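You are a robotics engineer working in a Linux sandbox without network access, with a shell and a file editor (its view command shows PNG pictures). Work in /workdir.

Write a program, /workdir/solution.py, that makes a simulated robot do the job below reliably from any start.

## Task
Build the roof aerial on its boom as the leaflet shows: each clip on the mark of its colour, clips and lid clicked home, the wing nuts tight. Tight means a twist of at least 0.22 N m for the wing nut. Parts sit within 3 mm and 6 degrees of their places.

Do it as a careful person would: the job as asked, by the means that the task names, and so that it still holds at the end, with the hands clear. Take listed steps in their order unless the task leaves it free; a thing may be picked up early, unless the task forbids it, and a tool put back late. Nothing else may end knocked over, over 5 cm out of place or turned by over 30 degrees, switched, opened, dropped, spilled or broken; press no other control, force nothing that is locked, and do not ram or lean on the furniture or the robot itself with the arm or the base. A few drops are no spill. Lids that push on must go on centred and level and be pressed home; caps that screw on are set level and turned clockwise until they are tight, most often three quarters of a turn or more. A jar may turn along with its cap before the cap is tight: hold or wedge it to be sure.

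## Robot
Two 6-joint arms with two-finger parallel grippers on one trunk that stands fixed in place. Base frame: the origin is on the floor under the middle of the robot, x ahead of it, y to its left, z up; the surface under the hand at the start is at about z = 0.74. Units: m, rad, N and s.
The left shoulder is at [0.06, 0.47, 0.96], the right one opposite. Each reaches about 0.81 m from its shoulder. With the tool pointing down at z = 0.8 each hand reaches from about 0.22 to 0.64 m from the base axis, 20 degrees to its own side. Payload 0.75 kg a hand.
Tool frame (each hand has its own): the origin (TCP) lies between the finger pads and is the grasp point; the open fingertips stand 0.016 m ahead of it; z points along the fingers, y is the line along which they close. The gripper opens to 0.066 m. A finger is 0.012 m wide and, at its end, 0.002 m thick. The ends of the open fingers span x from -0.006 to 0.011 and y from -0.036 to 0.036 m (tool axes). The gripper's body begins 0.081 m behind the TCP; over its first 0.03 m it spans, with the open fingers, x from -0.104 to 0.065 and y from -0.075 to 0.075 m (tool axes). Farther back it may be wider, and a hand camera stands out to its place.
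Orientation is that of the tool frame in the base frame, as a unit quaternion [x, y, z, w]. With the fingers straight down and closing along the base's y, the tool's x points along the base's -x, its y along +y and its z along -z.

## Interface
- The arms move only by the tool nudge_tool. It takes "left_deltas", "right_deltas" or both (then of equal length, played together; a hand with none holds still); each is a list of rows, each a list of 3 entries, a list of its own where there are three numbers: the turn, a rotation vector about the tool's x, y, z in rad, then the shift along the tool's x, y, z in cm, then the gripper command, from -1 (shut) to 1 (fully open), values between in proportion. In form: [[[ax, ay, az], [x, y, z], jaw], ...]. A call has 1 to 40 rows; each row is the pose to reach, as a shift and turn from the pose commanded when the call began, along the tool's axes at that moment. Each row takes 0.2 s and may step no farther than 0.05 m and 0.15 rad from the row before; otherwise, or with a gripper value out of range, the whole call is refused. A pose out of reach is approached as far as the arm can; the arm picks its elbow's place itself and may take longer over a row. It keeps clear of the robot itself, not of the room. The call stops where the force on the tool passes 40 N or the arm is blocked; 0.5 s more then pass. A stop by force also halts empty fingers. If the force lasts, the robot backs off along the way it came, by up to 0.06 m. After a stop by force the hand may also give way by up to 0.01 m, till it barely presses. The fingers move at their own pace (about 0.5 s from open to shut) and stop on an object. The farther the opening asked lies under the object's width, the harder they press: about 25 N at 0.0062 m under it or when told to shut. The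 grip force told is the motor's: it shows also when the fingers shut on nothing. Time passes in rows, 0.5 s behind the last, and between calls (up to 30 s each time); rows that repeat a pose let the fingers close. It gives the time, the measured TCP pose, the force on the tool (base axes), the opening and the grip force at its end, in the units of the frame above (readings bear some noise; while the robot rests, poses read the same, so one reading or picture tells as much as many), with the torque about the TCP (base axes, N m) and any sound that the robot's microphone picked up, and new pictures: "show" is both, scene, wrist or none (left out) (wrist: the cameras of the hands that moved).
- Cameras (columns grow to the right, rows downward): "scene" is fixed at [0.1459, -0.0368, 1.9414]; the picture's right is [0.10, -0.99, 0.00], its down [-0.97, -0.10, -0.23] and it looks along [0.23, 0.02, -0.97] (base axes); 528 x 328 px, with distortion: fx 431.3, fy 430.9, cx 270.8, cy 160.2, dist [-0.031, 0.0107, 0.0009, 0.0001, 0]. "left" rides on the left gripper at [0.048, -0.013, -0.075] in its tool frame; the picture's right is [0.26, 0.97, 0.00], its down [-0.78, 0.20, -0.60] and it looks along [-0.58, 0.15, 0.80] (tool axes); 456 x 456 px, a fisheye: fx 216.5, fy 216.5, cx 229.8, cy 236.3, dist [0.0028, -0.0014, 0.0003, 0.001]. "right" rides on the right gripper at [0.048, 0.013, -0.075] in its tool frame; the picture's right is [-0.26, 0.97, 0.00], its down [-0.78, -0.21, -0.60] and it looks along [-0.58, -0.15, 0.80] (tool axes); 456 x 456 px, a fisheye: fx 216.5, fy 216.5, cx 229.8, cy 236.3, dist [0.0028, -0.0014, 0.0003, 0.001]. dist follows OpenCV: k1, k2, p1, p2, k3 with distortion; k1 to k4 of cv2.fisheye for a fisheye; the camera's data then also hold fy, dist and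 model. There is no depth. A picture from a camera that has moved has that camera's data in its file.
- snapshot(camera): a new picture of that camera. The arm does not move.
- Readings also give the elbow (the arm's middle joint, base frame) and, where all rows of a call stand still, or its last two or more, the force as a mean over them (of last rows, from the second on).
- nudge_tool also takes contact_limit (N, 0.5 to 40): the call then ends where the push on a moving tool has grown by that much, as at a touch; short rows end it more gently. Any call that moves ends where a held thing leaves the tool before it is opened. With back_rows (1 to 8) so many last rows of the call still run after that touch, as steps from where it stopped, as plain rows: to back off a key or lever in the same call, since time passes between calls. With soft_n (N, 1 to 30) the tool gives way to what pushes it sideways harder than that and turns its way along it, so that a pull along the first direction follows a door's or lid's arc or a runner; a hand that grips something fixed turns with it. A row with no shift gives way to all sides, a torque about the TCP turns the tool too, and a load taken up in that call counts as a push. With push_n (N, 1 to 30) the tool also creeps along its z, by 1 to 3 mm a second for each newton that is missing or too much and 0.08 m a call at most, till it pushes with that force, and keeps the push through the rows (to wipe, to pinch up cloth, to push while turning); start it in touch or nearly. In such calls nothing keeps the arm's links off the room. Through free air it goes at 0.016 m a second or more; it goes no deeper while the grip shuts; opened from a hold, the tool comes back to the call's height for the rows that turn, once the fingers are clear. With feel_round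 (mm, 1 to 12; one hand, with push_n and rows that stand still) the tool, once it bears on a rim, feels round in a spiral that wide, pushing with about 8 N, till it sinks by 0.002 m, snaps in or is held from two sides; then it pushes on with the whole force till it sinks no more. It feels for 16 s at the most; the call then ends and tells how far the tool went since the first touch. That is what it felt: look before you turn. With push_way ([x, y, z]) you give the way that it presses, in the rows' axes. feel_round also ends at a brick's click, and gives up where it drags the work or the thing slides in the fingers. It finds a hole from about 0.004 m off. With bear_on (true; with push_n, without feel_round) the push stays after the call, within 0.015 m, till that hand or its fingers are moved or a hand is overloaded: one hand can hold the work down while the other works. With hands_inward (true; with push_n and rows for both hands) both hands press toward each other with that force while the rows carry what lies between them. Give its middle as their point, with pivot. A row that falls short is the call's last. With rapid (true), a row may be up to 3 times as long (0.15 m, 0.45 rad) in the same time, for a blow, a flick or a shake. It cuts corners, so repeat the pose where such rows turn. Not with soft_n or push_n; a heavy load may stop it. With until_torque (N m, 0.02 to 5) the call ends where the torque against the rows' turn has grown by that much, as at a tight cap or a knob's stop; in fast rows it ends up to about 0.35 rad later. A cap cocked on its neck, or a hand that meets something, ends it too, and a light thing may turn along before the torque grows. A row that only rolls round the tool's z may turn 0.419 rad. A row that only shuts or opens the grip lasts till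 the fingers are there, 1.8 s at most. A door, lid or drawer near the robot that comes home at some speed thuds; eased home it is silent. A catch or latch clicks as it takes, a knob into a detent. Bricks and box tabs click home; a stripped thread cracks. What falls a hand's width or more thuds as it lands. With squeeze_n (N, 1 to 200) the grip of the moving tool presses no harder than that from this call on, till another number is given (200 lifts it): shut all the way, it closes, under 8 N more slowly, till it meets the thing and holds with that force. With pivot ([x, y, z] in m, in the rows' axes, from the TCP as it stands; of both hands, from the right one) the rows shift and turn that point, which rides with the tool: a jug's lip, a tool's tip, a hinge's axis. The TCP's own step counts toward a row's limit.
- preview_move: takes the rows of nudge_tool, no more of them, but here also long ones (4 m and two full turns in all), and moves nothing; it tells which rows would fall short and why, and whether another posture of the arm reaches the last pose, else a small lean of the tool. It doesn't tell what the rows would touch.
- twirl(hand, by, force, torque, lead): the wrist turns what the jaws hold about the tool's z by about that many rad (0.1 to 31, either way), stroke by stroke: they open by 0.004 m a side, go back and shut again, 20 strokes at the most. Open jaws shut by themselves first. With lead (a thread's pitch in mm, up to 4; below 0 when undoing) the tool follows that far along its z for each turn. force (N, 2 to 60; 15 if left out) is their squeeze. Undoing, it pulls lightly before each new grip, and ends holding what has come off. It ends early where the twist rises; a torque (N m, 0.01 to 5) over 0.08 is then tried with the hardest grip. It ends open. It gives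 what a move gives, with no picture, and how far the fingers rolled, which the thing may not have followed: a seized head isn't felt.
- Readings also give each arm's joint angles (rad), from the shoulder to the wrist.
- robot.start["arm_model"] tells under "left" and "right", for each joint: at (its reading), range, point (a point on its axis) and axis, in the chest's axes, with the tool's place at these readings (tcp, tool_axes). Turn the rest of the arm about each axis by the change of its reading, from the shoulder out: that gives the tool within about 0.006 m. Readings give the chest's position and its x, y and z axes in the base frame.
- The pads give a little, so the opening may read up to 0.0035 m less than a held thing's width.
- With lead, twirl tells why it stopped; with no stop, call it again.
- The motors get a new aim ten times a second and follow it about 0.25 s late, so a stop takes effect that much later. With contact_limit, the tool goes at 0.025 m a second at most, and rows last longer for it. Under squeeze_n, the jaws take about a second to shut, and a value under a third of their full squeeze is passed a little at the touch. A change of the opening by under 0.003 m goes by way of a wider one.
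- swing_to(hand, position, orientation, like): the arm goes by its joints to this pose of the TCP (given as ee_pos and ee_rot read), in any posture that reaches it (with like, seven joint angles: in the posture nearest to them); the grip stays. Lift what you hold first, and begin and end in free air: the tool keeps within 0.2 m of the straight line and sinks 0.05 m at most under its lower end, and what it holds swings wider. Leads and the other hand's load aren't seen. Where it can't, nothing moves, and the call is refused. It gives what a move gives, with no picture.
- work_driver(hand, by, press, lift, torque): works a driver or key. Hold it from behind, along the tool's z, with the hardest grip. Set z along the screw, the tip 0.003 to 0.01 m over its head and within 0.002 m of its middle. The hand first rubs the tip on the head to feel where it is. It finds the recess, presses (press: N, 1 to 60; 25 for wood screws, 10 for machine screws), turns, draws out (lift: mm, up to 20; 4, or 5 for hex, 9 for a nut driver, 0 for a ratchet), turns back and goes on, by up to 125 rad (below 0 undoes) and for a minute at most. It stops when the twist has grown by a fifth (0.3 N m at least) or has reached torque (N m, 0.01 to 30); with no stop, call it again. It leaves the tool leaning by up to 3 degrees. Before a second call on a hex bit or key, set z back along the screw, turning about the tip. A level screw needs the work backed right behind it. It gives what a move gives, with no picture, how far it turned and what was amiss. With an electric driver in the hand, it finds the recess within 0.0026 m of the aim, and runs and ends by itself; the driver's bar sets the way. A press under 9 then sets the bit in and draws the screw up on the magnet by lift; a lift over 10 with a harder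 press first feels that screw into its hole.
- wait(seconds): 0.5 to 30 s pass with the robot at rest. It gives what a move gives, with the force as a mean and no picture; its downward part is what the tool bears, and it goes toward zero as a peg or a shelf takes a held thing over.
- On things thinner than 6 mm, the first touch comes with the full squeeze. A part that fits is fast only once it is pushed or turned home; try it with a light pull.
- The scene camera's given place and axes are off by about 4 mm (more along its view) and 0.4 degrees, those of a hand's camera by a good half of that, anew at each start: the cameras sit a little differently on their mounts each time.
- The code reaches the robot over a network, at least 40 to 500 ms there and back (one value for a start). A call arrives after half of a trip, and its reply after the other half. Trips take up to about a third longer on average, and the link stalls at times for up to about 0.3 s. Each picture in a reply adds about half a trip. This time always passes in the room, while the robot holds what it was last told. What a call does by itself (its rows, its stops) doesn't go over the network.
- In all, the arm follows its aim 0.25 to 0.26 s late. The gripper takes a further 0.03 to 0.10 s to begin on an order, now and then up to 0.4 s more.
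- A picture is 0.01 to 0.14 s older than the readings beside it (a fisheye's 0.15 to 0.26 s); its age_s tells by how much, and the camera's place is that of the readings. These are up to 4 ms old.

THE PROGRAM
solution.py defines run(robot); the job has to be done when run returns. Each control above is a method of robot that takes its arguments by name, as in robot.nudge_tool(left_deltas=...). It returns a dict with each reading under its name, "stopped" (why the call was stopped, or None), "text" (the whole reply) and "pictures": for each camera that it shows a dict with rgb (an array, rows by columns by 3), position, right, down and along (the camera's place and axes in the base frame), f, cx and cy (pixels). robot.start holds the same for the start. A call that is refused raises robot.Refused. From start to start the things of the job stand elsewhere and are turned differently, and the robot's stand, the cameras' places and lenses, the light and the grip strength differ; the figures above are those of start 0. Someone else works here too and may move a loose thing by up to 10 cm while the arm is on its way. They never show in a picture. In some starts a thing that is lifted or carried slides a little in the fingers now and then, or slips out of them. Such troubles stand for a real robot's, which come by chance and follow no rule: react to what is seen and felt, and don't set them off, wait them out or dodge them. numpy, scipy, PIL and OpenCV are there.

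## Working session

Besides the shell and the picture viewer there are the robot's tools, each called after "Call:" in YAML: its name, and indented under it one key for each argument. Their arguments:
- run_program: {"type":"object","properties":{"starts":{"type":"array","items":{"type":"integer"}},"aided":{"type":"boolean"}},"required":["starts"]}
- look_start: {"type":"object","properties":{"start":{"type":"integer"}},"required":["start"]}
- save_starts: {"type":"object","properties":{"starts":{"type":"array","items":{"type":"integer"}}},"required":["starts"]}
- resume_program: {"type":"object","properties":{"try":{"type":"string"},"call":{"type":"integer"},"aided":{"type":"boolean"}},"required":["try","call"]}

Start 0 reads:
clock: 0.0
left_ee_pos: [0.3449, 0.0794, 1.0104]
left_ee_rot: [0.0, 1.0, 0.005, -0.004]
left_contact_force: [0.9, 0.1, 0.4]
left_torque: [0.0, -0.02, 0.02]
left_grip_width: 0.066
left_finger_force: 0.1
left_joint angles: [0.941, 0.461, 0.0, 1.086, 0.0, 1.611, 0.939]
left_elbow: [0.17, 0.3189, 1.2019]
right_ee_pos: [0.3755, -0.1839, 0.9842]
right_ee_rot: [-0.001, 1.0, -0.004, -0.004]
right_contact_force: [-0.3, 0.0, -1.5]
right_torque: [-0.03, 0.0, -0.03]
right_grip_width: 0.066
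right_finger_force: 0.0
right_joint angles: [0.737, 0.253, 0.0, 1.491, 0.0, 1.412, 0.735]
right_elbow: [0.1582, -0.3811, 1.236]
chest position: [-0.0001, -0.0001, 0.9601]
chest axes: [[1.0, 0.0, 0.0], [0.0, 1.0, 0.0], [0.0, 0.0, 1.0]]
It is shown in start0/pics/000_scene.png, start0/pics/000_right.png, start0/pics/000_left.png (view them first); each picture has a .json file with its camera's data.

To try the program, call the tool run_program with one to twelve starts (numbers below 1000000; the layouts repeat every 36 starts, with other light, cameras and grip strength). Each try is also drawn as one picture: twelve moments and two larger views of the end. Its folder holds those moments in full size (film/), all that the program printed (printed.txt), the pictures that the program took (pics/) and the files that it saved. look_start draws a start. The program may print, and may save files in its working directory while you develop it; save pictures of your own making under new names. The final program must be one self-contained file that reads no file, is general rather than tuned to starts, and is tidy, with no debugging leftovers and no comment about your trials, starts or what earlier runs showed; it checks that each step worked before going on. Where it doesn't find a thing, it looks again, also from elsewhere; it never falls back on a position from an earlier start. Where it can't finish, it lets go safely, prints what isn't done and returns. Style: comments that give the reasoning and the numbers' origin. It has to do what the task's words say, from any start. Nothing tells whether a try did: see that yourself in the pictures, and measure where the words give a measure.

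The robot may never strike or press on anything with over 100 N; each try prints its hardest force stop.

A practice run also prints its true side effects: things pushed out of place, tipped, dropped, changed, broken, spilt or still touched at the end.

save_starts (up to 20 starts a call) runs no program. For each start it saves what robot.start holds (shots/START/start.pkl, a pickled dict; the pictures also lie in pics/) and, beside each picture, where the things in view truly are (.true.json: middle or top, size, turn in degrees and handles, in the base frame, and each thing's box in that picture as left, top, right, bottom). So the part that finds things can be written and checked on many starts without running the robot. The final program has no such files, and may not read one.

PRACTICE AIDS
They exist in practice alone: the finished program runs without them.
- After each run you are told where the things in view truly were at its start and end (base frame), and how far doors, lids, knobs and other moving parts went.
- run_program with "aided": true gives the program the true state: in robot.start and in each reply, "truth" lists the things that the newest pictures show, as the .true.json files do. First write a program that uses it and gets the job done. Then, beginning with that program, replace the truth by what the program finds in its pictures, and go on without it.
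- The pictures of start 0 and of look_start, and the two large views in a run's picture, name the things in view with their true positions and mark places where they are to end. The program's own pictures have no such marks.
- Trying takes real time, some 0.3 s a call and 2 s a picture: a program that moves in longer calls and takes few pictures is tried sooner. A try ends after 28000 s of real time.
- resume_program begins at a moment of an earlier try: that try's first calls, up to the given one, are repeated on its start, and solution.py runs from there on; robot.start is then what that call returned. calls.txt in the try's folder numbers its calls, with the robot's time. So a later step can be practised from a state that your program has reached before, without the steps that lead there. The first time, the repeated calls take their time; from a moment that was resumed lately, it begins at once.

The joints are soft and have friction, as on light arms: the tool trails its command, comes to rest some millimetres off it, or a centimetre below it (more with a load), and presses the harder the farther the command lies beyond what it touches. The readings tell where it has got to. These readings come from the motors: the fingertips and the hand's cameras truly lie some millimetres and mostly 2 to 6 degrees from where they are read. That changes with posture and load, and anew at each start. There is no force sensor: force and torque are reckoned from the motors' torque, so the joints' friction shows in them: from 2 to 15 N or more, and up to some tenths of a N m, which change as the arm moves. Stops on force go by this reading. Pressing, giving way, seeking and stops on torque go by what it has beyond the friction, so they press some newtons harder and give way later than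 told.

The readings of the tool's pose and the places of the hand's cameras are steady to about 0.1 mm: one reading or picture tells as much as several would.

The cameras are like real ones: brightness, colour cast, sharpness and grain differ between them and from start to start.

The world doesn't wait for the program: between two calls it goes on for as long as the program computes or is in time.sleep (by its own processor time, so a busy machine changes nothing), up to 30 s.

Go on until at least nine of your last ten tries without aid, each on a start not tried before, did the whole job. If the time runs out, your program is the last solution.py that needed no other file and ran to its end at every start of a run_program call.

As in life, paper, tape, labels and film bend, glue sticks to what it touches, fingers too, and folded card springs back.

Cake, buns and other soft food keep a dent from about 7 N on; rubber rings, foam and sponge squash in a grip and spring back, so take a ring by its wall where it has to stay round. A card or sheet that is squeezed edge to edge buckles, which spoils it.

```bash
cd /workdir && ls -laR . | head -50 && cat start0/pics/*.json; nproc; free -g; python3 -V
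```

```text
.:
total 16
drwxr-xr-x  4 agent agent 4096 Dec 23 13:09 .
drwxr-xr-x 22 root  root  4096 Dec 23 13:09 ..
drwxr-xr-x  2 agent agent 4096 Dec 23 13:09 pics
drwxr-xr-x  3 agent agent 4096 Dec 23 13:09 start0

./pics:
total 8
drwxr-xr-x 2 agent agent 4096 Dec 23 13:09 .
drwxr-xr-x 4 agent agent 4096 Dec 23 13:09 ..

./start0:
total 12
drwxr-xr-x 3 agent agent 4096 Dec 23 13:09 .
drwxr-xr-x 4 agent agent 4096 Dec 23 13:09 ..
drwxr-xr-x 2 agent agent 4096 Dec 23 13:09 pics

./start0/pics:
total 844
drwxr-xr-x 2 agent agent   4096 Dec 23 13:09 .
drwxr-xr-x 3 agent agent   4096 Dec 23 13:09 ..
-rw-r--r-- 1 agent agent    272 Jan  1  1970 000_left.json
-rw-r--r-- 1 agent agent 285974 Jan  1  1970 000_left.png
-rw-r--r-- 1 agent agent    275 Jan  1  1970 000_right.json
-rw-r--r-- 1 agent agent 283985 Jan  1  1970 000_right.png
-rw-r--r-- 1 agent agent    273 Jan  1  1970 000_scene.json
-rw-r--r-- 1 agent agent 267929 Jan  1  1970 000_scene.png
{"position": [0.2982, 0.0655, 1.0856], "right": [-0.2565, 0.9664, 0.0144], "down": [0.781, 0.1985, 0.5922], "along": [0.5694, 0.1632, -0.8057], "f": 216.5, "cx": 229.8, "cy": 236.3, "fy": 216.5, "dist": [0.0028, -0.0014, 0.0003, 0.001], "model": "fisheye", "age_s": 0.208}{"position": [0.328, -0.1702, 1.0605], "right": [0.2541, 0.9671, -0.0096], "down": [0.7818, -0.1996, 0.5907], "along": [0.5694, -0.1576, -0.8068], "f": 216.5, "cx": 229.8, "cy": 236.3, "fy": 216.5, "dist": [0.0028, -0.0014, 0.0003, 0.001], "model": "fisheye", "age_s": 0.223}{"position": [0.1459, -0.0368, 1.9414], "right": [0.1013, -0.9949, 0.0], "down": [-0.9688, -0.0986, -0.2272], "along": [0.226, 0.023, -0.9739], "f": 431.3, "cx": 270.8, "cy": 160.2, "fy": 430.9, "dist": [-0.031, 0.0107, 0.0009, 0.0001, 0], "model": "radial", "age_s": 0.06}2
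               total        used        free      shared  buff/cache   available
Mem:               3           0           3           0           0           3
Swap:              0           0           0
Python 3.13.15
```

View /workdir/start0/pics/000_scene.png

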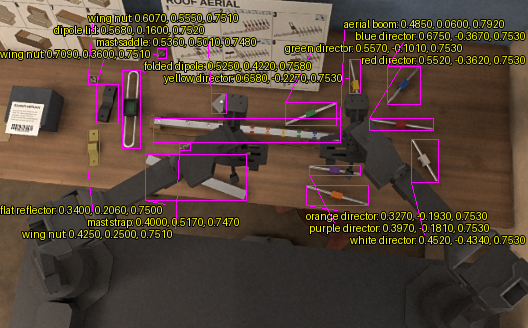

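View /workdir/start0/pics/000_right.png

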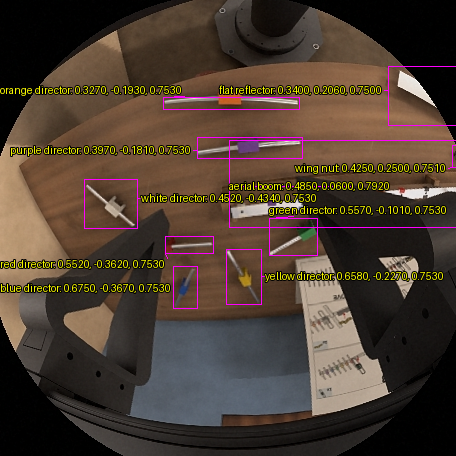

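View /workdir/start0/pics/000_left.png

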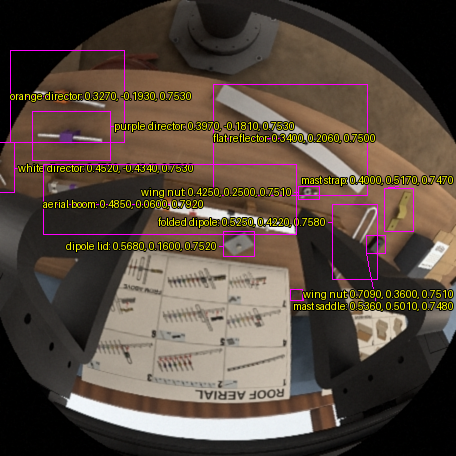

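Call:
save_starts:
  starts: [0,1,2,3,4,5,6,7,8,9,10,11,12,13,14,15,16,17,18,19]

```text
shots/0: start.pkl, pics/000_scene.true.json, pics/000_right.true.json, pics/000_left.true.json
shots/1: start.pkl, pics/000_scene.true.json, pics/000_right.true.json, pics/000_left.true.json
shots/2: start.pkl, pics/000_scene.true.json, pics/000_right.true.json, pics/000_left.true.json
shots/3: start.pkl, pics/000_scene.true.json, pics/000_right.true.json, pics/000_left.true.json
shots/4: start.pkl, pics/000_scene.true.json, pics/000_right.true.json, pics/000_left.true.json
shots/5: start.pkl, pics/000_scene.true.json, pics/000_right.true.json, pics/000_left.true.json
shots/6: start.pkl, pics/000_scene.true.json, pics/000_right.true.json, pics/000_left.true.json
shots/7: start.pkl, pics/000_scene.true.json, pics/000_right.true.json, pics/000_left.true.json
shots/8: start.pkl, pics/000_scene.true.json, pics/000_right.true.json, pics/000_left.true.json
shots/9: start.pkl, pics/000_scene.true.json, pics/000_right.true.json, pics/000_left.true.json
shots/10: start.pkl, pics/000_scene.true.json, pics/000_right.true.json, pics/000_left.true.json
shots/11: start.pkl, pics/000_scene.true.json, pics/000_right.true.json, pics/000_left.true.json
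shots/12: start.pkl, pics/000_scene.true.json, pics/000_right.true.json, pics/000_left.true.json
shots/13: start.pkl, pics/000_scene.true.json, pics/000_right.true.json, pics/000_left.true.json
shots/14: start.pkl, pics/000_scene.true.json, pics/000_right.true.json, pics/000_left.true.json
shots/15: start.pkl, pics/000_scene.true.json, pics/000_right.true.json, pics/000_left.true.json
shots/16: start.pkl, pics/000_scene.true.json, pics/000_right.true.json, pics/000_left.true.json
shots/17: start.pkl, pics/000_scene.true.json, pics/000_right.true.json, pics/000_left.true.json
shots/18: start.pkl, pics/000_scene.true.json, pics/000_right.true.json, pics/000_left.true.json
shots/19: start.pkl, pics/000_scene.true.json, pics/000_right.true.json, pics/000_left.true.json
```

Call:
look_start:
  start: 1

```text
clock: 0.0
left_ee_pos: [0.3394, 0.1021, 1.0257]
left_ee_rot: [0.0, 1.0, 0.005, -0.004]
left_contact_force: [0.6, -0.4, 0.4]
left_torque: [0.0, 0.01, 0.0]
left_grip_width: 0.066
left_finger_force: 0.0
left_joint angles: [0.922, 0.374, 0.0, 1.171, 0.0, 1.611, 0.922]
left_elbow: [0.1601, 0.3389, 1.2179]
right_ee_pos: [0.3145, -0.1631, 1.0763]
right_ee_rot: [-0.001, 1.0, -0.004, -0.003]
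right_contact_force: [-0.1, -0.4, -0.4]
right_torque: [0.01, 0.01, 0.02]
right_grip_width: 0.066
right_finger_force: 0.1
right_joint angles: [0.878, 0.145, 0.0, 1.332, 0.0, 1.676, 0.876]
right_elbow: [0.1251, -0.3909, 1.2481]
chest position: [-0.0, -0.0001, 0.9599]
chest axes: [[1.0, -0.0002, 0.0], [0.0002, 1.0, 0.0], [0.0, 0.0, 1.0]]
pictures: runs/002_start1/pics/000_scene.png, runs/002_start1/pics/000_right.png, runs/002_start1/pics/000_left.png
```

```bash
cd /workdir && ls shots/0 shots/0/pics; cat shots/0/pics/000_scene.true.json; python3 -c "
import pickle
d=pickle.load(open('shots/0/start.pkl','rb'))
for k,v in d.items():
    if k!='pictures': print(k,':',v)
for c,p in d['pictures'].items():
    print(c,{k:(v if k!='rgb' else v.shape) for k,v in p.items()})
"; pip list 2>/dev/null
```

```text
shots/0:
pics
start.pkl

shots/0/pics:
000_left.json
000_left.png
000_left.true.json
000_right.json
000_right.png
000_right.true.json
000_scene.json
000_scene.png
000_scene.true.json
{"time_s": 0.0, "things": [{"name": "flat reflector", "centre": [0.34, 0.206, 0.75], "size": [0.026, 0.3, 0.021], "yaw": -15.0, "tilt": 0, "foot_top_z": [0.74, 0.761], "box": [145, 154, 246, 200]}, {"name": "mast saddle", "centre": [0.536, 0.501, 0.748], "size": [0.11, 0.032, 0.016], "yaw": -5.0, "tilt": 0, "foot_top_z": [0.74, 0.756], "box": [96, 84, 118, 123]}, {"name": "mast strap", "centre": [0.4, 0.517, 0.747], "size": [0.11, 0.026, 0.015], "yaw": -169.0, "tilt": 0, "foot_top_z": [0.74, 0.755], "box": [87, 129, 99, 167]}, {"name": "red director", "centre": [0.552, -0.362, 0.753], "size": [0.016, 0.184, 0.027], "yaw": -3.0, "tilt": 0, "foot_top_z": [0.74, 0.767], "box": [369, 118, 433, 130]}, {"name": "orange director", "centre": [0.327, -0.193, 0.753], "size": [0.016, 0.176, 0.027], "yaw":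 -11.0, "tilt": 0, "foot_top_z": [0.74, 0.767], "box": [306, 185, 368, 205]}, {"name": "yellow director", "centre": [0.658, -0.227, 0.753], "size": [0.016, 0.168, 0.027], "yaw": 104.0, "tilt": 0, "foot_top_z": [0.74, 0.767], "box": [349, 59, 360, 93]}, {"name": "green director", "centre": [0.557, -0.101, 0.753], "size": [0.016, 0.16, 0.027], "yaw": -151.0, "tilt": 0, "foot_top_z": [0.74, 0.767], "box": [285, 102, 336, 125]}, {"name": "blue director", "centre": [0.675, -0.367, 0.753], "size": [0.016, 0.152, 0.027], "yaw": 54.0, "tilt": 0, "foot_top_z": [0.74, 0.767], "box": [387, 66, 420, 104]}, {"name": "purple director", "centre": [0.397, -0.181, 0.753], "size": [0.016, 0.144, 0.027], "yaw": 178.0, "tilt": 0, "foot_top_z": [0.74, 0.767], "box": [309, 165, 360, 175]}, {"name": "white director", "centre": [0.452, -0.434, 0.753], "size": [0.016, 0.136, 0.027], "yaw": 122.0, "tilt": 0, "foot_top_z": [0.74, 0.767], "box": [411, 139, 438, 182]}, {"name": "folded dipole", "centre": [0.525, 0.422, 0.758], "size": [0.04, 0.243, 0.036], "yaw": -84.0, "tilt": 0, "foot_top_z": [0.74, 0.776], "box": [122, 70, 140, 148]}, {"name": "dipole lid", "centre": [0.568, 0.16, 0.752], "size": [0.04, 0.05, 0.025], "yaw": -131.0, "tilt": 0, "foot_top_z": [0.74, 0.765], "box": [211, 93, 226, 113]}, {"name": "wing nut", "centre": [0.425, 0.25, 0.751], "size": [0.034, 0.015, 0.022], "yaw": 122.0, "tilt": 0, "foot_top_z": [0.74, 0.762], "box": [179, 143, 190, 150]}, {"name": "wing nut", "centre": [0.709, 0.36, 0.751], "size": [0.034, 0.015, 0.022], "yaw": -36.0, "tilt": 0, "foot_top_z": [0.74, 0.762], "box": [157, 48, 166, 58]}, {"name": "wing nut", "centre": [0.607, 0.555, 0.751], "size": [0.034, 0.015, 0.022], "yaw": 47.0, "tilt": 0, "foot_top_z": [0.74, 0.762], "box": [88, 75, 97, 84]}, {"name":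 "aerial boom", "centre": [0.485, 0.06, 0.792], "size": [0.564, 0.018, 0.045], "yaw": -90.0, "tilt": 0, "foot_top_z": [0.77, 0.815], "box": [153, 118, 340, 142]}]}stopped : None
text : clock: 0.0
left_ee_pos: [0.3449, 0.0794, 1.0104]
left_ee_rot: [0.0, 1.0, 0.005, -0.004]
left_contact_force: [0.9, 0.1, 0.4]
left_torque: [0.0, -0.02, 0.02]
left_grip_width: 0.066
left_finger_force: 0.1
left_joint angles: [0.941, 0.461, 0.0, 1.086, 0.0, 1.611, 0.939]
left_elbow: [0.17, 0.3189, 1.2019]
right_ee_pos: [0.3755, -0.1839, 0.9842]
right_ee_rot: [-0.001, 1.0, -0.004, -0.004]
right_contact_force: [-0.3, 0.0, -1.5]
right_torque: [-0.03, 0.0, -0.03]
right_grip_width: 0.066
right_finger_force: 0.0
right_joint angles: [0.737, 0.253, 0.0, 1.491, 0.0, 1.412, 0.735]
right_elbow: [0.1582, -0.3811, 1.236]
chest position: [-0.0001, -0.0001, 0.9601]
chest axes: [[1.0, 0.0, 0.0], [0.0, 1.0, 0.0], [0.0, 0.0, 1.0]]
clock : 0.0
left_ee_pos : [0.3449, 0.0794, 1.0104]
left_ee_rot : [0.0, 1.0, 0.005, -0.004]
left_contact_force : [0.9, 0.1, 0.4]
left_torque : [0.0, -0.02, 0.02]
left_grip_width : 0.066
left_finger_force : 0.1
left_joint angles : [0.941, 0.461, 0.0, 1.086, 0.0, 1.611, 0.939]
left_elbow : [0.17, 0.3189, 1.2019]
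right_ee_pos : [0.3755, -0.1839, 0.9842]
right_ee_rot : [-0.001, 1.0, -0.004, -0.004]
right_contact_force : [-0.3, 0.0, -1.5]
right_torque : [-0.03, 0.0, -0.03]
right_grip_width : 0.066
right_finger_force : 0.0
right_joint angles : [0.737, 0.253, 0.0, 1.491, 0.0, 1.412, 0.735]
right_elbow : [0.1582, -0.3811, 1.236]
chest position : [-0.0001, -0.0001, 0.9601]
chest axes : [[1.0, 0.0, 0.0], [0.0, 1.0, 0.0], [0.0, 0.0, 1.0]]
arm_model : {'left': {'at': [0.94038, 0.46007, 0.0, 1.08472, 0.0007, 1.61129, 0.93951], 'range': [[-3.05433, 3.05433], [-1.81514, 1.22173], [0.0, 0.0], [0.03491, 3.10669], [-3.05433, 3.05433], [-1.8326, 2.19911], [-3.05433, 3.05433]], 'point': [[0.06, 0.47, -0.0481], [0.06, 0.47, 0.0], [0.06, 0.47, 0.0], [0.17, 0.3193, 0.2424], [0.2878, 0.1578, 0.2475], [0.3468, 0.0771, 0.2501], [0.3458, 0.0782, 0.1454]], 'axis': [[0.0, 0.0, -1.0], [0.8078, 0.5895, 0.0], [0.0, 0.0, 0.0], [0.8078, 0.5895, 0.0], [-0.5893, 0.8075, -0.0259], [0.8078, 0.5895, -0.0006], [0.0091, -0.0113, 0.9999]], 'slides': [False, False, False, False, False, False, False], 'tcp': [0.345, 0.0793, 0.0504], 'tool_axes': [[-1.0, 0.0001, 0.0083], [0.0002, 0.9999, 0.0113], [-0.0083, 0.0113, -0.9999]]}, 'right': {'at': [0.73688, 0.25325, 0.0, 1.49034, 0.0, 1.4111, 0.73513], 'range': [[-3.05433, 3.05433], [-1.81514, 1.22173], [0.0, 0.0], [0.03491, 3.10669], [-3.05433, 3.05433], [-1.8326, 2.19911], [-3.05433, 3.05433]], 'point': [[0.06, -0.47, -0.048], [0.06, -0.47, 0.0], [0.06, -0.47, 0.0], [0.1584, -0.3807, 0.2755], [0.3043, -0.2483, 0.2411], [0.3772, -0.1821, 0.2239], [0.3762, -0.1831, 0.1192]], 'axis': [[0.0, 0.0, 1.0], [-0.672, 0.7405, 0.0], [0.0, 0.0, 0.0], [-0.672, 0.7405, 0.0], [0.7295, 0.662, -0.172], [-0.672, 0.7405, -0.0001], [-0.0097, -0.0089, -0.9999]], 'slides': [False, False, False, False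, False, False, False], 'tcp': [0.3753, -0.1839, 0.0242], 'tool_axes': [[-1.0, -0.001, 0.009], [-0.0011, 1.0, -0.0089], [-0.0089, -0.0089, -0.9999]]}}
scene {'position': array([ 0.1459, -0.0368,  1.9414]), 'right': array([ 0.1013, -0.9949,  0.    ]), 'down': array([-0.9688, -0.0986, -0.2272]), 'along': array([ 0.226 ,  0.023 , -0.9739]), 'f': 431.3, 'cx': 270.8, 'cy': 160.2, 'fy': 430.9, 'dist': array([-0.031 ,  0.0107,  0.0009,  0.0001,  0.    ]), 'model': 'radial', 'age_s': 0.06, 'rgb': (328, 528, 3)}
right {'position': array([ 0.328 , -0.1702,  1.0605]), 'right': array([ 0.2541,  0.9671, -0.0096]), 'down': array([ 0.7818, -0.1996,  0.5907]), 'along': array([ 0.5694, -0.1576, -0.8068]), 'f': 216.5, 'cx': 229.8, 'cy': 236.3, 'fy': 216.5, 'dist': array([ 0.0028, -0.0014,  0.0003,  0.001 ]), 'model': 'fisheye', 'age_s': 0.223, 'rgb': (456, 456, 3)}
left {'position': array([0.2982, 0.0655, 1.0856]), 'right': array([-0.2565,  0.9664,  0.0144]), 'down': array([0.781 , 0.1985, 0.5922]), 'along': array([ 0.5694,  0.1632, -0.8057]), 'f': 216.5, 'cx': 229.8, 'cy': 236.3, 'fy': 216.5, 'dist': array([ 0.0028, -0.0014,  0.0003,  0.001 ]), 'model': 'fisheye', 'age_s': 0.208, 'rgb': (456, 456, 3)}
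```

View /workdir/runs/002_start1/pics/000_scene.png

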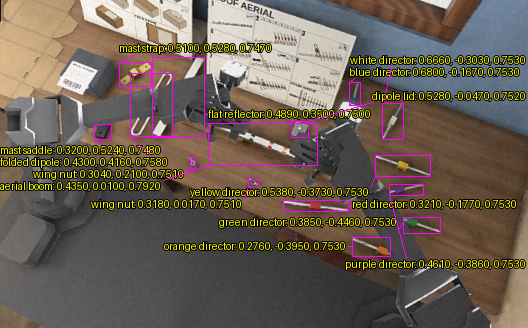

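Call:
save_starts:
  starts: [20,21,22,23,24,25,26,27,28,29,30,31,32,33,34,35]

```text
shots/20: start.pkl, pics/000_scene.true.json, pics/000_right.true.json, pics/000_left.true.json
shots/21: start.pkl, pics/000_scene.true.json, pics/000_right.true.json, pics/000_left.true.json
shots/22: start.pkl, pics/000_scene.true.json, pics/000_right.true.json, pics/000_left.true.json
shots/23: start.pkl, pics/000_scene.true.json, pics/000_right.true.json, pics/000_left.true.json
shots/24: start.pkl, pics/000_scene.true.json, pics/000_right.true.json, pics/000_left.true.json
shots/25: start.pkl, pics/000_scene.true.json, pics/000_right.true.json, pics/000_left.true.json
shots/26: start.pkl, pics/000_scene.true.json, pics/000_right.true.json, pics/000_left.true.json
shots/27: start.pkl, pics/000_scene.true.json, pics/000_right.true.json, pics/000_left.true.json
shots/28: start.pkl, pics/000_scene.true.json, pics/000_right.true.json, pics/000_left.true.json
shots/29: start.pkl, pics/000_scene.true.json, pics/000_right.true.json, pics/000_left.true.json
shots/30: start.pkl, pics/000_scene.true.json, pics/000_right.true.json, pics/000_left.true.json
shots/31: start.pkl, pics/000_scene.true.json, pics/000_right.true.json, pics/000_left.true.json
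shots/32: start.pkl, pics/000_scene.true.json, pics/000_right.true.json, pics/000_left.true.json
shots/33: start.pkl, pics/000_scene.true.json, pics/000_right.true.json, pics/000_left.true.json
shots/34: start.pkl, pics/000_scene.true.json, pics/000_right.true.json, pics/000_left.true.json
shots/35: start.pkl, pics/000_scene.true.json, pics/000_right.true.json, pics/000_left.true.json
```

```bash
cd /workdir && mkdir -p tmp dev && python3 -c "
import cv2,numpy as np,scipy
print(cv2.__version__,np.__version__,scipy.__version__)
for b in range(3):
    ims=[cv2.imread(f'shots/{s}/pics/000_scene.png') for s in range(b*12,b*12+12)]
    print([i.shape for i in ims][:2])
    for s,i in enumerate(ims): cv2.putText(i,str(b*12+s),(250,320),0,0.7,(0,255,255),2)
    m=np.vstack([np.hstack(ims[i*3:i*3+3]) for i in range(4)])
    cv2.imwrite(f'tmp/m{b}.png',m)
import json
for s in range(36):
    t=json.load(open(f'shots/{s}/pics/000_scene.true.json'))['things']
    names={}
    for c in ['scene','left','right']:
        for x in json.load(open(f'shots/{s}/pics/000_{c}.true.json'))['things']:
            names[(x['name'],tuple(x['centre']))]=x
    b=[x for x in names.values() if 'boom' in x['name']]
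    j=json.load(open(f'shots/{s}/pics/000_scene.json'))
    print(s,len(names),[(x['centre'],x['size'],x['yaw']) for x in b],j['position'],j['f'], sorted(set((x['name'],tuple(x['size'])) for x in names.values() if 'refl' in x['name'])))
"; which gcc g++ cc
```

```text
4.12.0 2.3.5 1.16.1
[(328, 528, 3), (328, 528, 3)]
[(328, 528, 3), (328, 528, 3)]
[(328, 528, 3), (328, 528, 3)]
0 16 [([0.485, 0.06, 0.792], [0.564, 0.018, 0.045], -90.0)] [0.1459, -0.0368, 1.9414] 431.3 [('flat reflector', (0.026, 0.3, 0.021))]
1 16 [([0.435, 0.01, 0.792], [0.564, 0.018, 0.045], -90.0)] [0.0383, -0.1605, 1.8796] 397.5 [('flat reflector', (0.026, 0.3, 0.021))]
2 16 [([0.535, 0.11, 0.792], [0.564, 0.018, 0.045], -90.0)] [0.1665, 0.2874, 1.9501] 385.0 [('flat reflector', (0.026, 0.3, 0.021))]
3 16 [([0.435, 0.01, 0.792], [0.564, 0.018, 0.045], -90.0)] [-0.1638, 1.2146, 2.1669] 431.3 [('flat reflector', (0.026, 0.3, 0.021))]
4 16 [([0.485, 0.01, 0.792], [0.564, 0.018, 0.045], -90.0)] [-0.0511, -0.0729, 2.275] 431.3 [('flat reflector', (0.026, 0.3, 0.021))]
5 16 [([0.435, 0.06, 0.792], [0.564, 0.018, 0.045], -90.0)] [0.1319, 0.0288, 1.9403] 415.2 [('flat reflector', (0.026, 0.3, 0.021))]
6 16 [([0.485, 0.06, 0.792], [0.564, 0.018, 0.045], -90.0)] [0.1461, -0.1657, 1.9641] 349.7 [('flat reflector', (0.026, 0.3, 0.021))]
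7 16 [([0.485, -0.04, 0.792], [0.564, 0.018, 0.045], -90.0)] [0.0026, -0.0309, 1.9365] 431.3 [('flat reflector', (0.026, 0.3, 0.021))]
8 16 [([0.485, -0.04, 0.792], [0.564, 0.018, 0.045], -90.0)] [0.2058, 0.1067, 1.9152] 317.8 [('flat reflector', (0.026, 0.3, 0.021))]
9 15 [([0.485, 0.06, 0.792], [0.564, 0.018, 0.045], -90.0)] [0.0758, -0.5551, 1.7083] 295.9 [('flat reflector', (0.026, 0.3, 0.021))]
10 16 [([0.435, 0.01, 0.792], [0.564, 0.018, 0.045], -90.0)] [-0.1337, 0.0018, 2.281] 431.3 [('flat reflector', (0.026, 0.3, 0.021))]
11 16 [([0.485, 0.11, 0.792], [0.564, 0.018, 0.045], -90.0)] [0.1727, 0.0645, 1.9485] 405.1 [('flat reflector', (0.026, 0.3, 0.021))]
12 16 [([0.485, 0.06, 0.792], [0.564, 0.018, 0.045], -90.0)] [0.1433, -0.0121, 1.924] 409.5 [('flat reflector', (0.026, 0.3, 0.021))]
13 16 [([0.485, 0.06, 0.792], [0.564, 0.018, 0.045], -90.0)] [0.1686, -0.0928, 1.9353] 431.3 [('flat reflector', (0.026, 0.3, 0.021))]
14 16 [([0.535, 0.01, 0.792], [0.564, 0.018, 0.045], -90.0)] [0.2358, 0.1112, 1.9336] 333.7 [('flat reflector', (0.026, 0.3, 0.021))]
15 16 [([0.435, 0.01, 0.792], [0.564, 0.018, 0.045], -90.0)] [0.141, -0.01, 1.9492] 431.3 [('flat reflector', (0.026, 0.3, 0.021))]
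16 16 [] [-0.1163, 0.094, 2.3193] 431.3 [('flat reflector', (0.026, 0.3, 0.021))]
17 16 [([0.485, 0.06, 0.792], [0.564, 0.018, 0.045], -90.0)] [-0.019, 0.1305, 2.3211] 431.3 [('flat reflector', (0.026, 0.3, 0.021))]
18 16 [([0.535, 0.11, 0.792], [0.564, 0.018, 0.045], -90.0)] [0.2262, 0.2247, 1.9407] 381.6 [('flat reflector', (0.026, 0.3, 0.021))]
19 16 [([0.435, 0.01, 0.792], [0.564, 0.018, 0.045], -90.0)] [-0.034, -0.542, 1.7771] 370.8 [('flat reflector', (0.026, 0.3, 0.021))]
20 15 [([0.485, 0.11, 0.792], [0.564, 0.018, 0.045], -90.0)] [-0.0291, 0.2071, 2.2611] 431.3 [('flat reflector', (0.026, 0.3, 0.021))]
21 16 [([0.485, 0.06, 0.792], [0.564, 0.018, 0.045], -90.0)] [0.0889, 0.234, 1.9513] 375.7 [('flat reflector', (0.026, 0.3, 0.021))]
22 16 [([0.435, 0.01, 0.792], [0.564, 0.018, 0.045], -90.0)] [0.1297, 0.1374, 1.9085] 404.5 [('flat reflector', (0.026, 0.3, 0.021))]
23 16 [] [0.1179, 0.2409, 1.9586] 335.6 [('flat reflector', (0.026, 0.3, 0.021))]
24 16 [([0.485, 0.06, 0.792], [0.564, 0.018, 0.045], -90.0)] [0.037, 0.2777, 2.2794] 391.6 [('flat reflector', (0.026, 0.3, 0.021))]
25 16 [([0.485, 0.06, 0.792], [0.564, 0.018, 0.045], -90.0)] [0.1216, 0.1985, 1.9907] 389.4 [('flat reflector', (0.026, 0.3, 0.021))]
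26 16 [([0.435, -0.04, 0.792], [0.564, 0.018, 0.045], -90.0)] [-0.1548, 0.2558, 2.3017] 431.3 [('flat reflector', (0.026, 0.3, 0.021))]
27 16 [([0.535, 0.06, 0.792], [0.564, 0.018, 0.045], -90.0)] [-0.0046, 0.8607, 2.0706] 431.3 [('flat reflector', (0.026, 0.3, 0.021))]
28 16 [([0.435, 0.06, 0.792], [0.564, 0.018, 0.045], -90.0)] [-0.5747, 1.6862, 2.2336] 431.3 [('flat reflector', (0.026, 0.3, 0.021))]
29 16 [([0.485, 0.06, 0.792], [0.564, 0.018, 0.045], -90.0)] [0.1866, 0.1639, 1.9405] 366.1 [('flat reflector', (0.026, 0.3, 0.021))]
30 16 [([0.485, 0.06, 0.792], [0.564, 0.018, 0.045], -90.0)] [-0.1009, 0.1754, 2.2582] 431.3 [('flat reflector', (0.026, 0.3, 0.021))]
31 16 [([0.485, 0.11, 0.792], [0.564, 0.018, 0.045], -90.0)] [0.1601, 0.3554, 1.9054] 277.0 [('flat reflector', (0.026, 0.3, 0.021))]
32 16 [([0.535, 0.01, 0.792], [0.564, 0.018, 0.045], -90.0)] [0.2187, -0.034, 1.9248] 431.3 [('flat reflector', (0.026, 0.3, 0.021))]
33 16 [([0.485, 0.11, 0.792], [0.564, 0.018, 0.045], -90.0)] [-0.0287, 0.0695, 2.315] 431.3 [('flat reflector', (0.026, 0.3, 0.021))]
34 16 [([0.435, 0.06, 0.792], [0.564, 0.018, 0.045], -90.0)] [0.0598, -0.2062, 1.9357] 382.0 [('flat reflector', (0.026, 0.3, 0.021))]
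35 16 [([0.485, 0.06, 0.792], [0.564, 0.018, 0.045], -90.0)] [-0.0016, 0.593, 1.7353] 314.7 [('flat reflector', (0.026, 0.3, 0.021))]which: no gcc in (/usr/local/sbin:/usr/local/bin:/usr/sbin:/usr/bin:/sbin:/bin)
which: no g++ in (/usr/local/sbin:/usr/local/bin:/usr/sbin:/usr/bin:/sbin:/bin)
which: no cc in (/usr/local/sbin:/usr/local/bin:/usr/sbin:/usr/bin:/sbin:/bin)
```

View /workdir/tmp/m0.png

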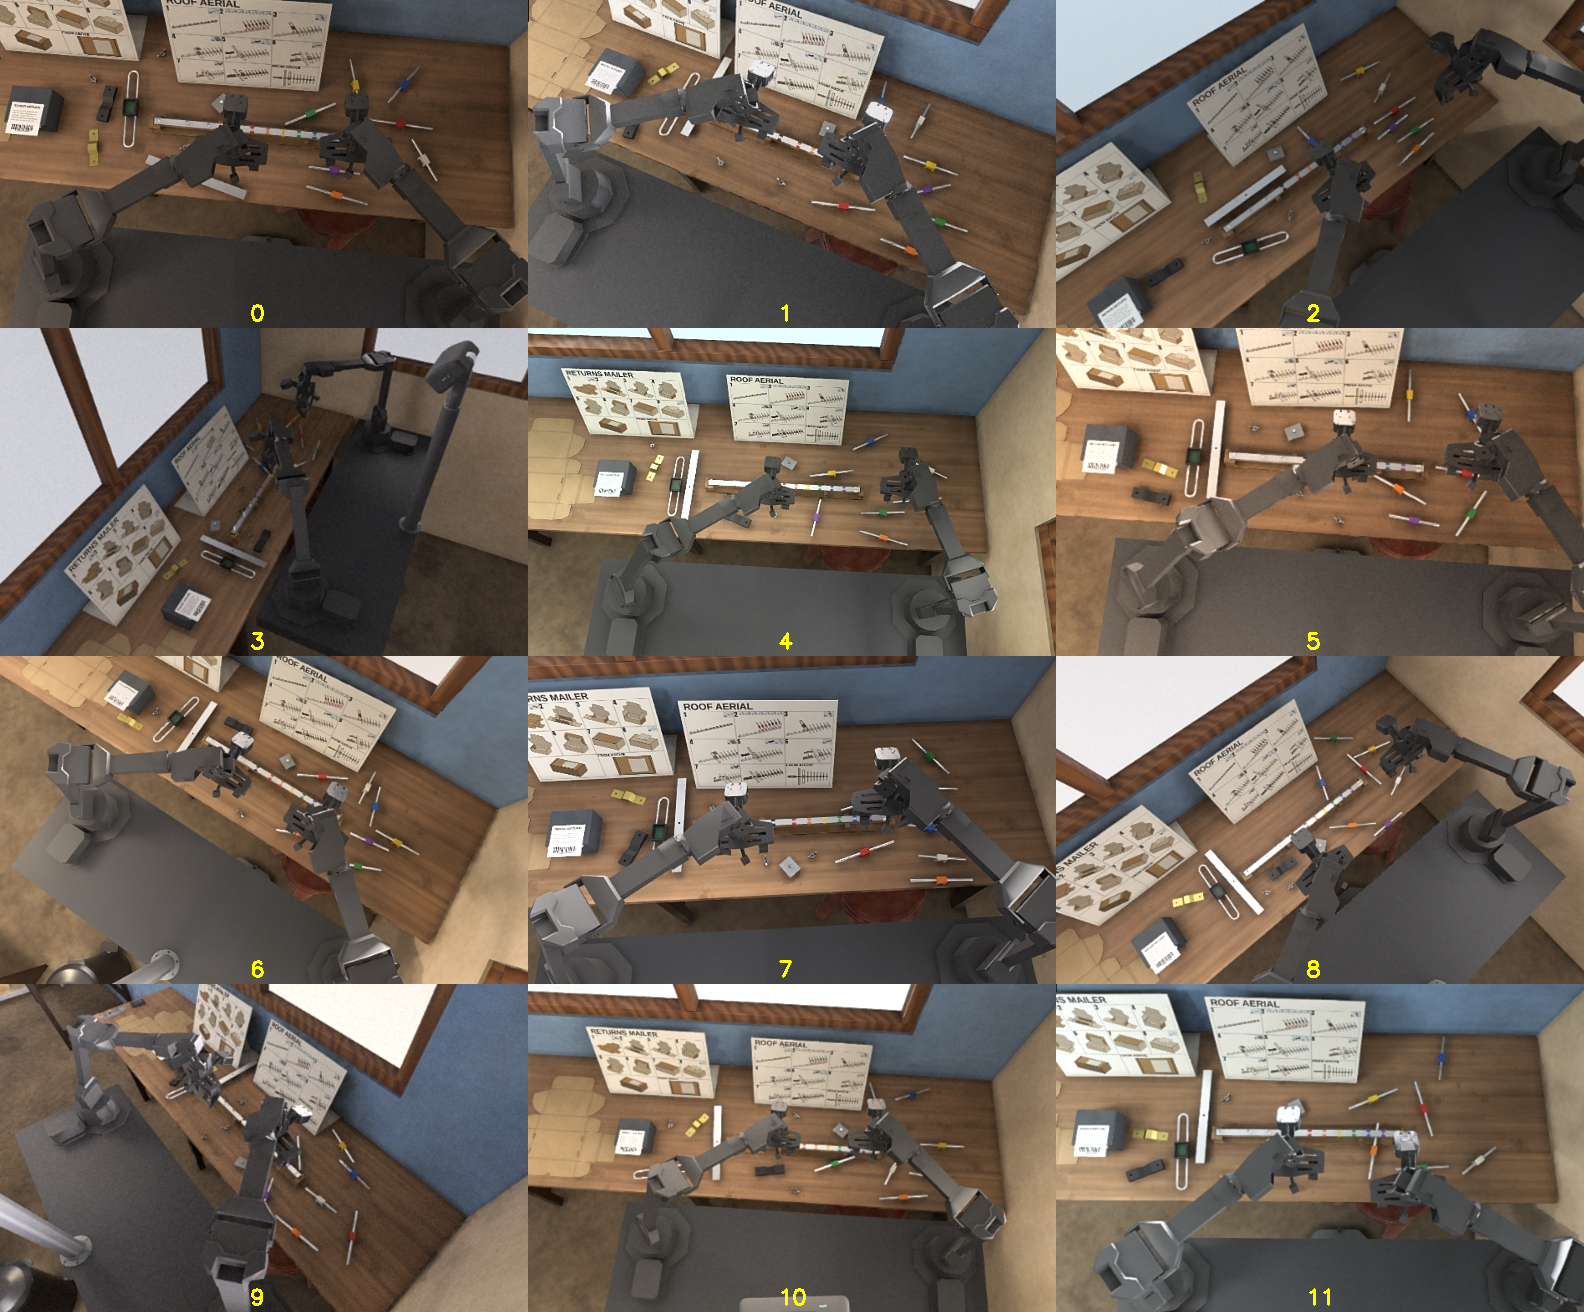

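```bash
cd /workdir && python3 -c "
import json,collections,numpy as np,pickle
A=collections.defaultdict(list)
for s in range(36):
    names={}
    for c in ['scene','left','right']:
        for x in json.load(open(f'shots/{s}/pics/000_{c}.true.json'))['things']:
            names[(x['name'],tuple(x.get('centre',x.get('top',[]))))]=x
    for x in names.values(): A[x['name']].append((s,x))
    d=pickle.load(open(f'shots/{s}/start.pkl','rb'))
    print(s,d['left_ee_pos'],d['right_ee_pos'],d['chest position'],[ (round(d['pictures'][c]['f']),d['pictures'][c]['rgb'].shape[:2],d['pictures'][c].get('model')) for c in d['pictures']], d['arm_model']['left']['point'][1])
for n,l in A.items():
    c=np.array([x['centre'] for s,x in l])
    print(n,len(l),c.min(0),c.max(0),set(tuple(x['size']) for s,x in l),set(x['tilt'] for s,x in l),set(tuple(x.keys()) for s,x in l))
"
```

```text
0 [0.3449, 0.0794, 1.0104] [0.3755, -0.1839, 0.9842] [-0.0001, -0.0001, 0.9601] [(431, (328, 528), 'radial'), (216, (456, 456), 'fisheye'), (216, (456, 456), 'fisheye')] [0.06, 0.47, 0.0]
1 [0.3394, 0.1021, 1.0257] [0.3145, -0.1631, 1.0763] [-0.0, -0.0001, 0.9599] [(398, (328, 528), 'radial'), (216, (456, 456), 'fisheye'), (216, (456, 456), 'fisheye')] [0.06, 0.47, 0.0]
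2 [0.3407, 0.0979, 1.0419] [0.378, -0.2913, 1.0868] [0.0, -0.0002, 0.9601] [(385, (328, 528), 'radial'), (216, (456, 456), 'fisheye'), (216, (456, 456), 'fisheye')] [0.06, 0.47, 0.0]
3 [0.3516, 0.0415, 0.9825] [0.3413, -0.2421, 1.0654] [0.0001, 0.0001, 0.9601] [(431, (328, 528), 'radial'), (216, (456, 456), 'fisheye'), (216, (456, 456), 'fisheye')] [0.06, 0.47, 0.0]
4 [0.3518, 0.0398, 0.9822] [0.3687, -0.3539, 1.0466] [-0.0, 0.0003, 0.9601] [(431, (328, 528), 'radial'), (216, (456, 456), 'fisheye'), (216, (456, 456), 'fisheye')] [0.06, 0.47, 0.0]
5 [0.3532, 0.016, 0.9815] [0.3738, -0.2658, 1.0207] [-0.0002, 0.0, 0.96] [(415, (328, 528), 'radial'), (216, (456, 456), 'fisheye'), (216, (456, 456), 'fisheye')] [0.06, 0.47, 0.0]
6 [0.3362, 0.1125, 1.0239] [0.3136, -0.1648, 1.0968] [-0.0001, -0.0002, 0.9601] [(350, (328, 528), 'radial'), (216, (456, 456), 'fisheye'), (216, (456, 456), 'fisheye')] [0.06, 0.47, 0.0]
7 [0.343, 0.0882, 0.9829] [0.3517, -0.2271, 1.0724] [-0.0, 0.0001, 0.96] [(431, (328, 528), 'radial'), (216, (456, 456), 'fisheye'), (216, (456, 456), 'fisheye')] [0.06, 0.47, 0.0]
8 [0.2844, 0.0577, 1.0639] [0.3854, -0.3335, 1.0476] [0.0001, 0.0, 0.96] [(318, (328, 528), 'radial'), (216, (456, 456), 'fisheye'), (216, (456, 456), 'fisheye')] [0.06, 0.47, 0.0]
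9 [0.3419, 0.0918, 1.0269] [0.3595, -0.2143, 1.0334] [0.0002, -0.0001, 0.9602] [(296, (328, 528), 'radial'), (216, (456, 456), 'fisheye'), (216, (456, 456), 'fisheye')] [0.06, 0.47, 0.0]
10 [0.3409, 0.0946, 0.9837] [0.3031, -0.1832, 1.1141] [-0.0, -0.0001, 0.9599] [(431, (328, 528), 'radial'), (216, (456, 456), 'fisheye'), (216, (456, 456), 'fisheye')] [0.06, 0.47, 0.0]
11 [0.3269, 0.1369, 1.0403] [0.2704, -0.1052, 1.0649] [0.0002, 0.0001, 0.96] [(405, (328, 528), 'radial'), (216, (456, 456), 'fisheye'), (216, (456, 456), 'fisheye')] [0.06, 0.47, 0.0]
12 [0.3337, 0.1199, 1.0039] [0.3158, -0.1604, 1.0769] [0.0, -0.0, 0.9601] [(410, (328, 528), 'radial'), (216, (456, 456), 'fisheye'), (216, (456, 456), 'fisheye')] [0.06, 0.47, 0.0]
13 [0.3398, 0.1, 0.9836] [0.3754, -0.2457, 1.0422] [-0.0002, -0.0, 0.96] [(431, (328, 528), 'radial'), (216, (456, 456), 'fisheye'), (216, (456, 456), 'fisheye')] [0.06, 0.47, 0.0]
14 [0.3315, 0.1257, 1.0472] [0.3115, -0.1693, 1.1021] [-0.0, 0.0, 0.96] [(334, (328, 528), 'radial'), (216, (456, 456), 'fisheye'), (216, (456, 456), 'fisheye')] [0.06, 0.47, 0.0]
15 [0.3233, 0.1447, 1.0573] [0.3331, -0.1205, 1.0146] [-0.0, 0.0, 0.9599] [(431, (328, 528), 'radial'), (216, (456, 456), 'fisheye'), (216, (456, 456), 'fisheye')] [0.06, 0.47, 0.0]
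16 [0.3849, 0.6279, 0.9711] [0.457, -0.3396, 1.0284] [-0.0, 0.0001, 0.96] [(431, (328, 528), 'radial'), (216, (456, 456), 'fisheye'), (216, (456, 456), 'fisheye')] [0.06, 0.47, 0.0]
17 [0.3287, 0.1306, 1.0144] [0.3155, -0.1622, 1.053] [-0.0, 0.0, 0.9598] [(431, (328, 528), 'radial'), (216, (456, 456), 'fisheye'), (216, (456, 456), 'fisheye')] [0.06, 0.47, 0.0]
18 [0.2619, 0.1252, 1.072] [0.3116, -0.1695, 1.11] [-0.0001, -0.0002, 0.9601] [(382, (328, 528), 'radial'), (216, (456, 456), 'fisheye'), (216, (456, 456), 'fisheye')] [0.06, 0.47, 0.0]
19 [0.3532, 0.0282, 0.9821] [0.3178, -0.3328, 1.0334] [0.0, -0.0, 0.9599] [(371, (328, 528), 'radial'), (216, (456, 456), 'fisheye'), (216, (456, 456), 'fisheye')] [0.06, 0.47, 0.0]
20 [0.3033, 0.1832, 1.0881] [0.2707, -0.1038, 1.059] [0.0, 0.0001, 0.96] [(431, (328, 528), 'radial'), (216, (456, 456), 'fisheye'), (216, (456, 456), 'fisheye')] [0.06, 0.47, 0.0]
21 [0.3433, 0.0894, 1.0444] [0.3509, -0.2277, 1.0523] [0.0, -0.0001, 0.96] [(376, (328, 528), 'radial'), (216, (456, 456), 'fisheye'), (216, (456, 456), 'fisheye')] [0.06, 0.47, 0.0]
22 [0.3523, 0.0384, 1.0195] [0.3226, -0.3563, 1.0577] [0.0, -0.0001, 0.9601] [(404, (328, 528), 'radial'), (216, (456, 456), 'fisheye'), (216, (456, 456), 'fisheye')] [0.06, 0.47, 0.0]
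23 [0.3756, 0.6465, 0.9709] [0.3405, -0.243, 1.089] [-0.0001, -0.0001, 0.9601] [(336, (328, 528), 'radial'), (216, (456, 456), 'fisheye'), (216, (456, 456), 'fisheye')] [0.06, 0.47, 0.0]
24 [0.3034, 0.1833, 1.1129] [0.265, -0.1172, 1.0771] [0.0001, 0.0001, 0.9601] [(392, (328, 528), 'radial'), (216, (456, 456), 'fisheye'), (216, (456, 456), 'fisheye')] [0.06, 0.47, 0.0]
25 [0.2789, 0.0785, 1.0622] [0.3021, -0.1853, 1.1085] [0.0, -0.0001, 0.9601] [(389, (328, 528), 'radial'), (216, (456, 456), 'fisheye'), (216, (456, 456), 'fisheye')] [0.06, 0.47, 0.0]
26 [0.3384, 0.1054, 1.0126] [0.3207, -0.151, 1.0492] [0.0, 0.0, 0.9602] [(431, (328, 528), 'radial'), (216, (456, 456), 'fisheye'), (216, (456, 456), 'fisheye')] [0.06, 0.47, 0.0]
27 [0.3418, 0.0927, 1.0141] [0.3627, -0.208, 1.0526] [0.0, 0.0002, 0.9601] [(431, (328, 528), 'radial'), (216, (456, 456), 'fisheye'), (216, (456, 456), 'fisheye')] [0.06, 0.47, 0.0]
28 [0.3349, 0.115, 0.9834] [0.4247, -0.2527, 1.0094] [0.0001, -0.0002, 0.9602] [(431, (328, 528), 'radial'), (216, (456, 456), 'fisheye'), (216, (456, 456), 'fisheye')] [0.06, 0.47, 0.0]
29 [0.3219, 0.1477, 1.0287] [0.331, -0.1254, 1.0536] [-0.0, 0.0, 0.9599] [(366, (328, 528), 'radial'), (216, (456, 456), 'fisheye'), (216, (456, 456), 'fisheye')] [0.06, 0.47, 0.0]
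30 [0.3418, 0.092, 0.983] [0.2971, -0.1931, 1.1001] [-0.0002, 0.0, 0.9599] [(431, (328, 528), 'radial'), (216, (456, 456), 'fisheye'), (216, (456, 456), 'fisheye')] [0.06, 0.47, 0.0]
31 [0.2872, 0.0427, 1.0409] [0.3326, -0.2538, 1.0372] [-0.0, -0.0, 0.9601] [(277, (328, 528), 'radial'), (216, (456, 456), 'fisheye'), (216, (456, 456), 'fisheye')] [0.06, 0.47, 0.0]
32 [0.3451, 0.078, 0.9832] [0.3493, -0.2305, 1.0661] [0.0, -0.0001, 0.9601] [(431, (328, 528), 'radial'), (216, (456, 456), 'fisheye'), (216, (456, 456), 'fisheye')] [0.06, 0.47, 0.0]
33 [0.3228, 0.1466, 1.0598] [0.2663, -0.1154, 1.0706] [-0.0001, -0.0001, 0.96] [(431, (328, 528), 'radial'), (216, (456, 456), 'fisheye'), (216, (456, 456), 'fisheye')] [0.06, 0.47, 0.0]
34 [0.3293, 0.1302, 1.0057] [0.3335, -0.1183, 1.0115] [-0.0, -0.0002, 0.9601] [(382, (328, 528), 'radial'), (216, (456, 456), 'fisheye'), (216, (456, 456), 'fisheye')] [0.06, 0.47, 0.0]
35 [0.3201, 0.1522, 1.0317] [0.3407, -0.0967, 1.0471] [0.0002, 0.0001, 0.96] [(315, (328, 528), 'radial'), (216, (456, 456), 'fisheye'), (216, (456, 456), 'fisheye')] [0.06, 0.47, 0.0]
flat reflector 36 [0.316 0.14  0.75 ] [0.71  0.484 0.75 ] {(0.026, 0.3, 0.021)} {0} {('name', 'centre', 'size', 'yaw', 'tilt', 'foot_top_z', 'box'), ('name', 'centre', 'size', 'yaw', 'tilt', 'foot_top_z')}
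mast saddle 36 [0.306 0.125 0.748] [0.711 0.63  0.748] {(0.11, 0.032, 0.016)} {0} {('name', 'centre', 'size', 'yaw', 'tilt', 'foot_top_z', 'box'), ('name', 'centre', 'size', 'yaw', 'tilt', 'foot_top_z')}
mast strap 34 [0.37  0.235 0.747] [0.719 0.695 0.747] {(0.11, 0.026, 0.015)} {0} {('name', 'centre', 'size', 'yaw', 'tilt', 'foot_top_z', 'box'), ('name', 'centre', 'size', 'yaw', 'tilt', 'foot_top_z')}
red director 36 [ 0.31  -0.485  0.753] [ 0.646 -0.068  0.753] {(0.016, 0.184, 0.027)} {0} {('name', 'centre', 'size', 'yaw', 'tilt', 'foot_top_z', 'box'), ('name', 'centre', 'size', 'yaw', 'tilt', 'foot_top_z')}
orange director 36 [ 0.272 -0.532  0.753] [ 0.519 -0.035  0.753] {(0.016, 0.176, 0.027)} {0} {('name', 'centre', 'size', 'yaw', 'tilt', 'foot_top_z', 'box'), ('name', 'centre', 'size', 'yaw', 'tilt', 'foot_top_z')}
yellow director 36 [ 0.364 -0.512  0.753] [ 0.76  -0.072  0.753] {(0.016, 0.168, 0.027)} {0} {('name', 'centre', 'size', 'yaw', 'tilt', 'foot_top_z', 'box'), ('name', 'centre', 'size', 'yaw', 'tilt', 'foot_top_z')}
green director 36 [ 0.304 -0.516  0.753] [0.712 0.004 0.753] {(0.016, 0.16, 0.027)} {0} {('name', 'centre', 'size', 'yaw', 'tilt', 'foot_top_z', 'box')}
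blue director 36 [ 0.454 -0.535  0.753] [ 0.757 -0.005  0.753] {(0.016, 0.152, 0.027)} {0} {('name', 'centre', 'size', 'yaw', 'tilt', 'foot_top_z', 'box'), ('name', 'centre', 'size', 'yaw', 'tilt', 'foot_top_z')}
purple director 36 [ 0.286 -0.456  0.753] [ 0.761 -0.029  0.753] {(0.016, 0.144, 0.027)} {0} {('name', 'centre', 'size', 'yaw', 'tilt', 'foot_top_z', 'box'), ('name', 'centre', 'size', 'yaw', 'tilt', 'foot_top_z')}
white director 36 [ 0.306 -0.539  0.753] [ 0.72  -0.024  0.753] {(0.016, 0.136, 0.027)} {0} {('name', 'centre', 'size', 'yaw', 'tilt', 'foot_top_z', 'box'), ('name', 'centre', 'size', 'yaw', 'tilt', 'foot_top_z')}
folded dipole 36 [0.316 0.336 0.758] [0.592 0.516 0.758] {(0.04, 0.243, 0.036)} {0} {('name', 'centre', 'size', 'yaw', 'tilt', 'foot_top_z', 'box'), ('name', 'centre', 'size', 'yaw', 'tilt', 'foot_top_z')}
dipole lid 36 [ 0.303 -0.127  0.752] [0.658 0.599 0.752] {(0.04, 0.05, 0.025)} {0} {('name', 'centre', 'size', 'yaw', 'tilt', 'foot_top_z', 'box'), ('name', 'centre', 'size', 'yaw', 'tilt', 'foot_top_z')}
wing nut 106 [ 0.273 -0.093  0.751] [0.756 0.582 0.751] {(0.034, 0.015, 0.022)} {0} {('name', 'centre', 'size', 'yaw', 'tilt', 'foot_top_z', 'box'), ('name', 'centre', 'size', 'yaw', 'tilt', 'foot_top_z')}
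aerial boom 34 [ 0.435 -0.04   0.792] [0.535 0.11  0.792] {(0.564, 0.018, 0.045)} {0} {('name', 'centre', 'size', 'yaw', 'tilt', 'foot_top_z', 'box')}
address label 2 [0.399 0.645 0.815] [0.449 0.695 0.815] {(0.092, 0.092, 0.0)} {0} {('name', 'centre', 'size', 'yaw', 'tilt', 'foot_top_z')}
leaflet 2 [ 0.684 -0.002  0.882] [0.705 0.021 0.882] {(0.42, 0.155, 0.283)} {0} {('name', 'centre', 'size', 'yaw', 'tilt', 'foot_top_z', 'box')}
```

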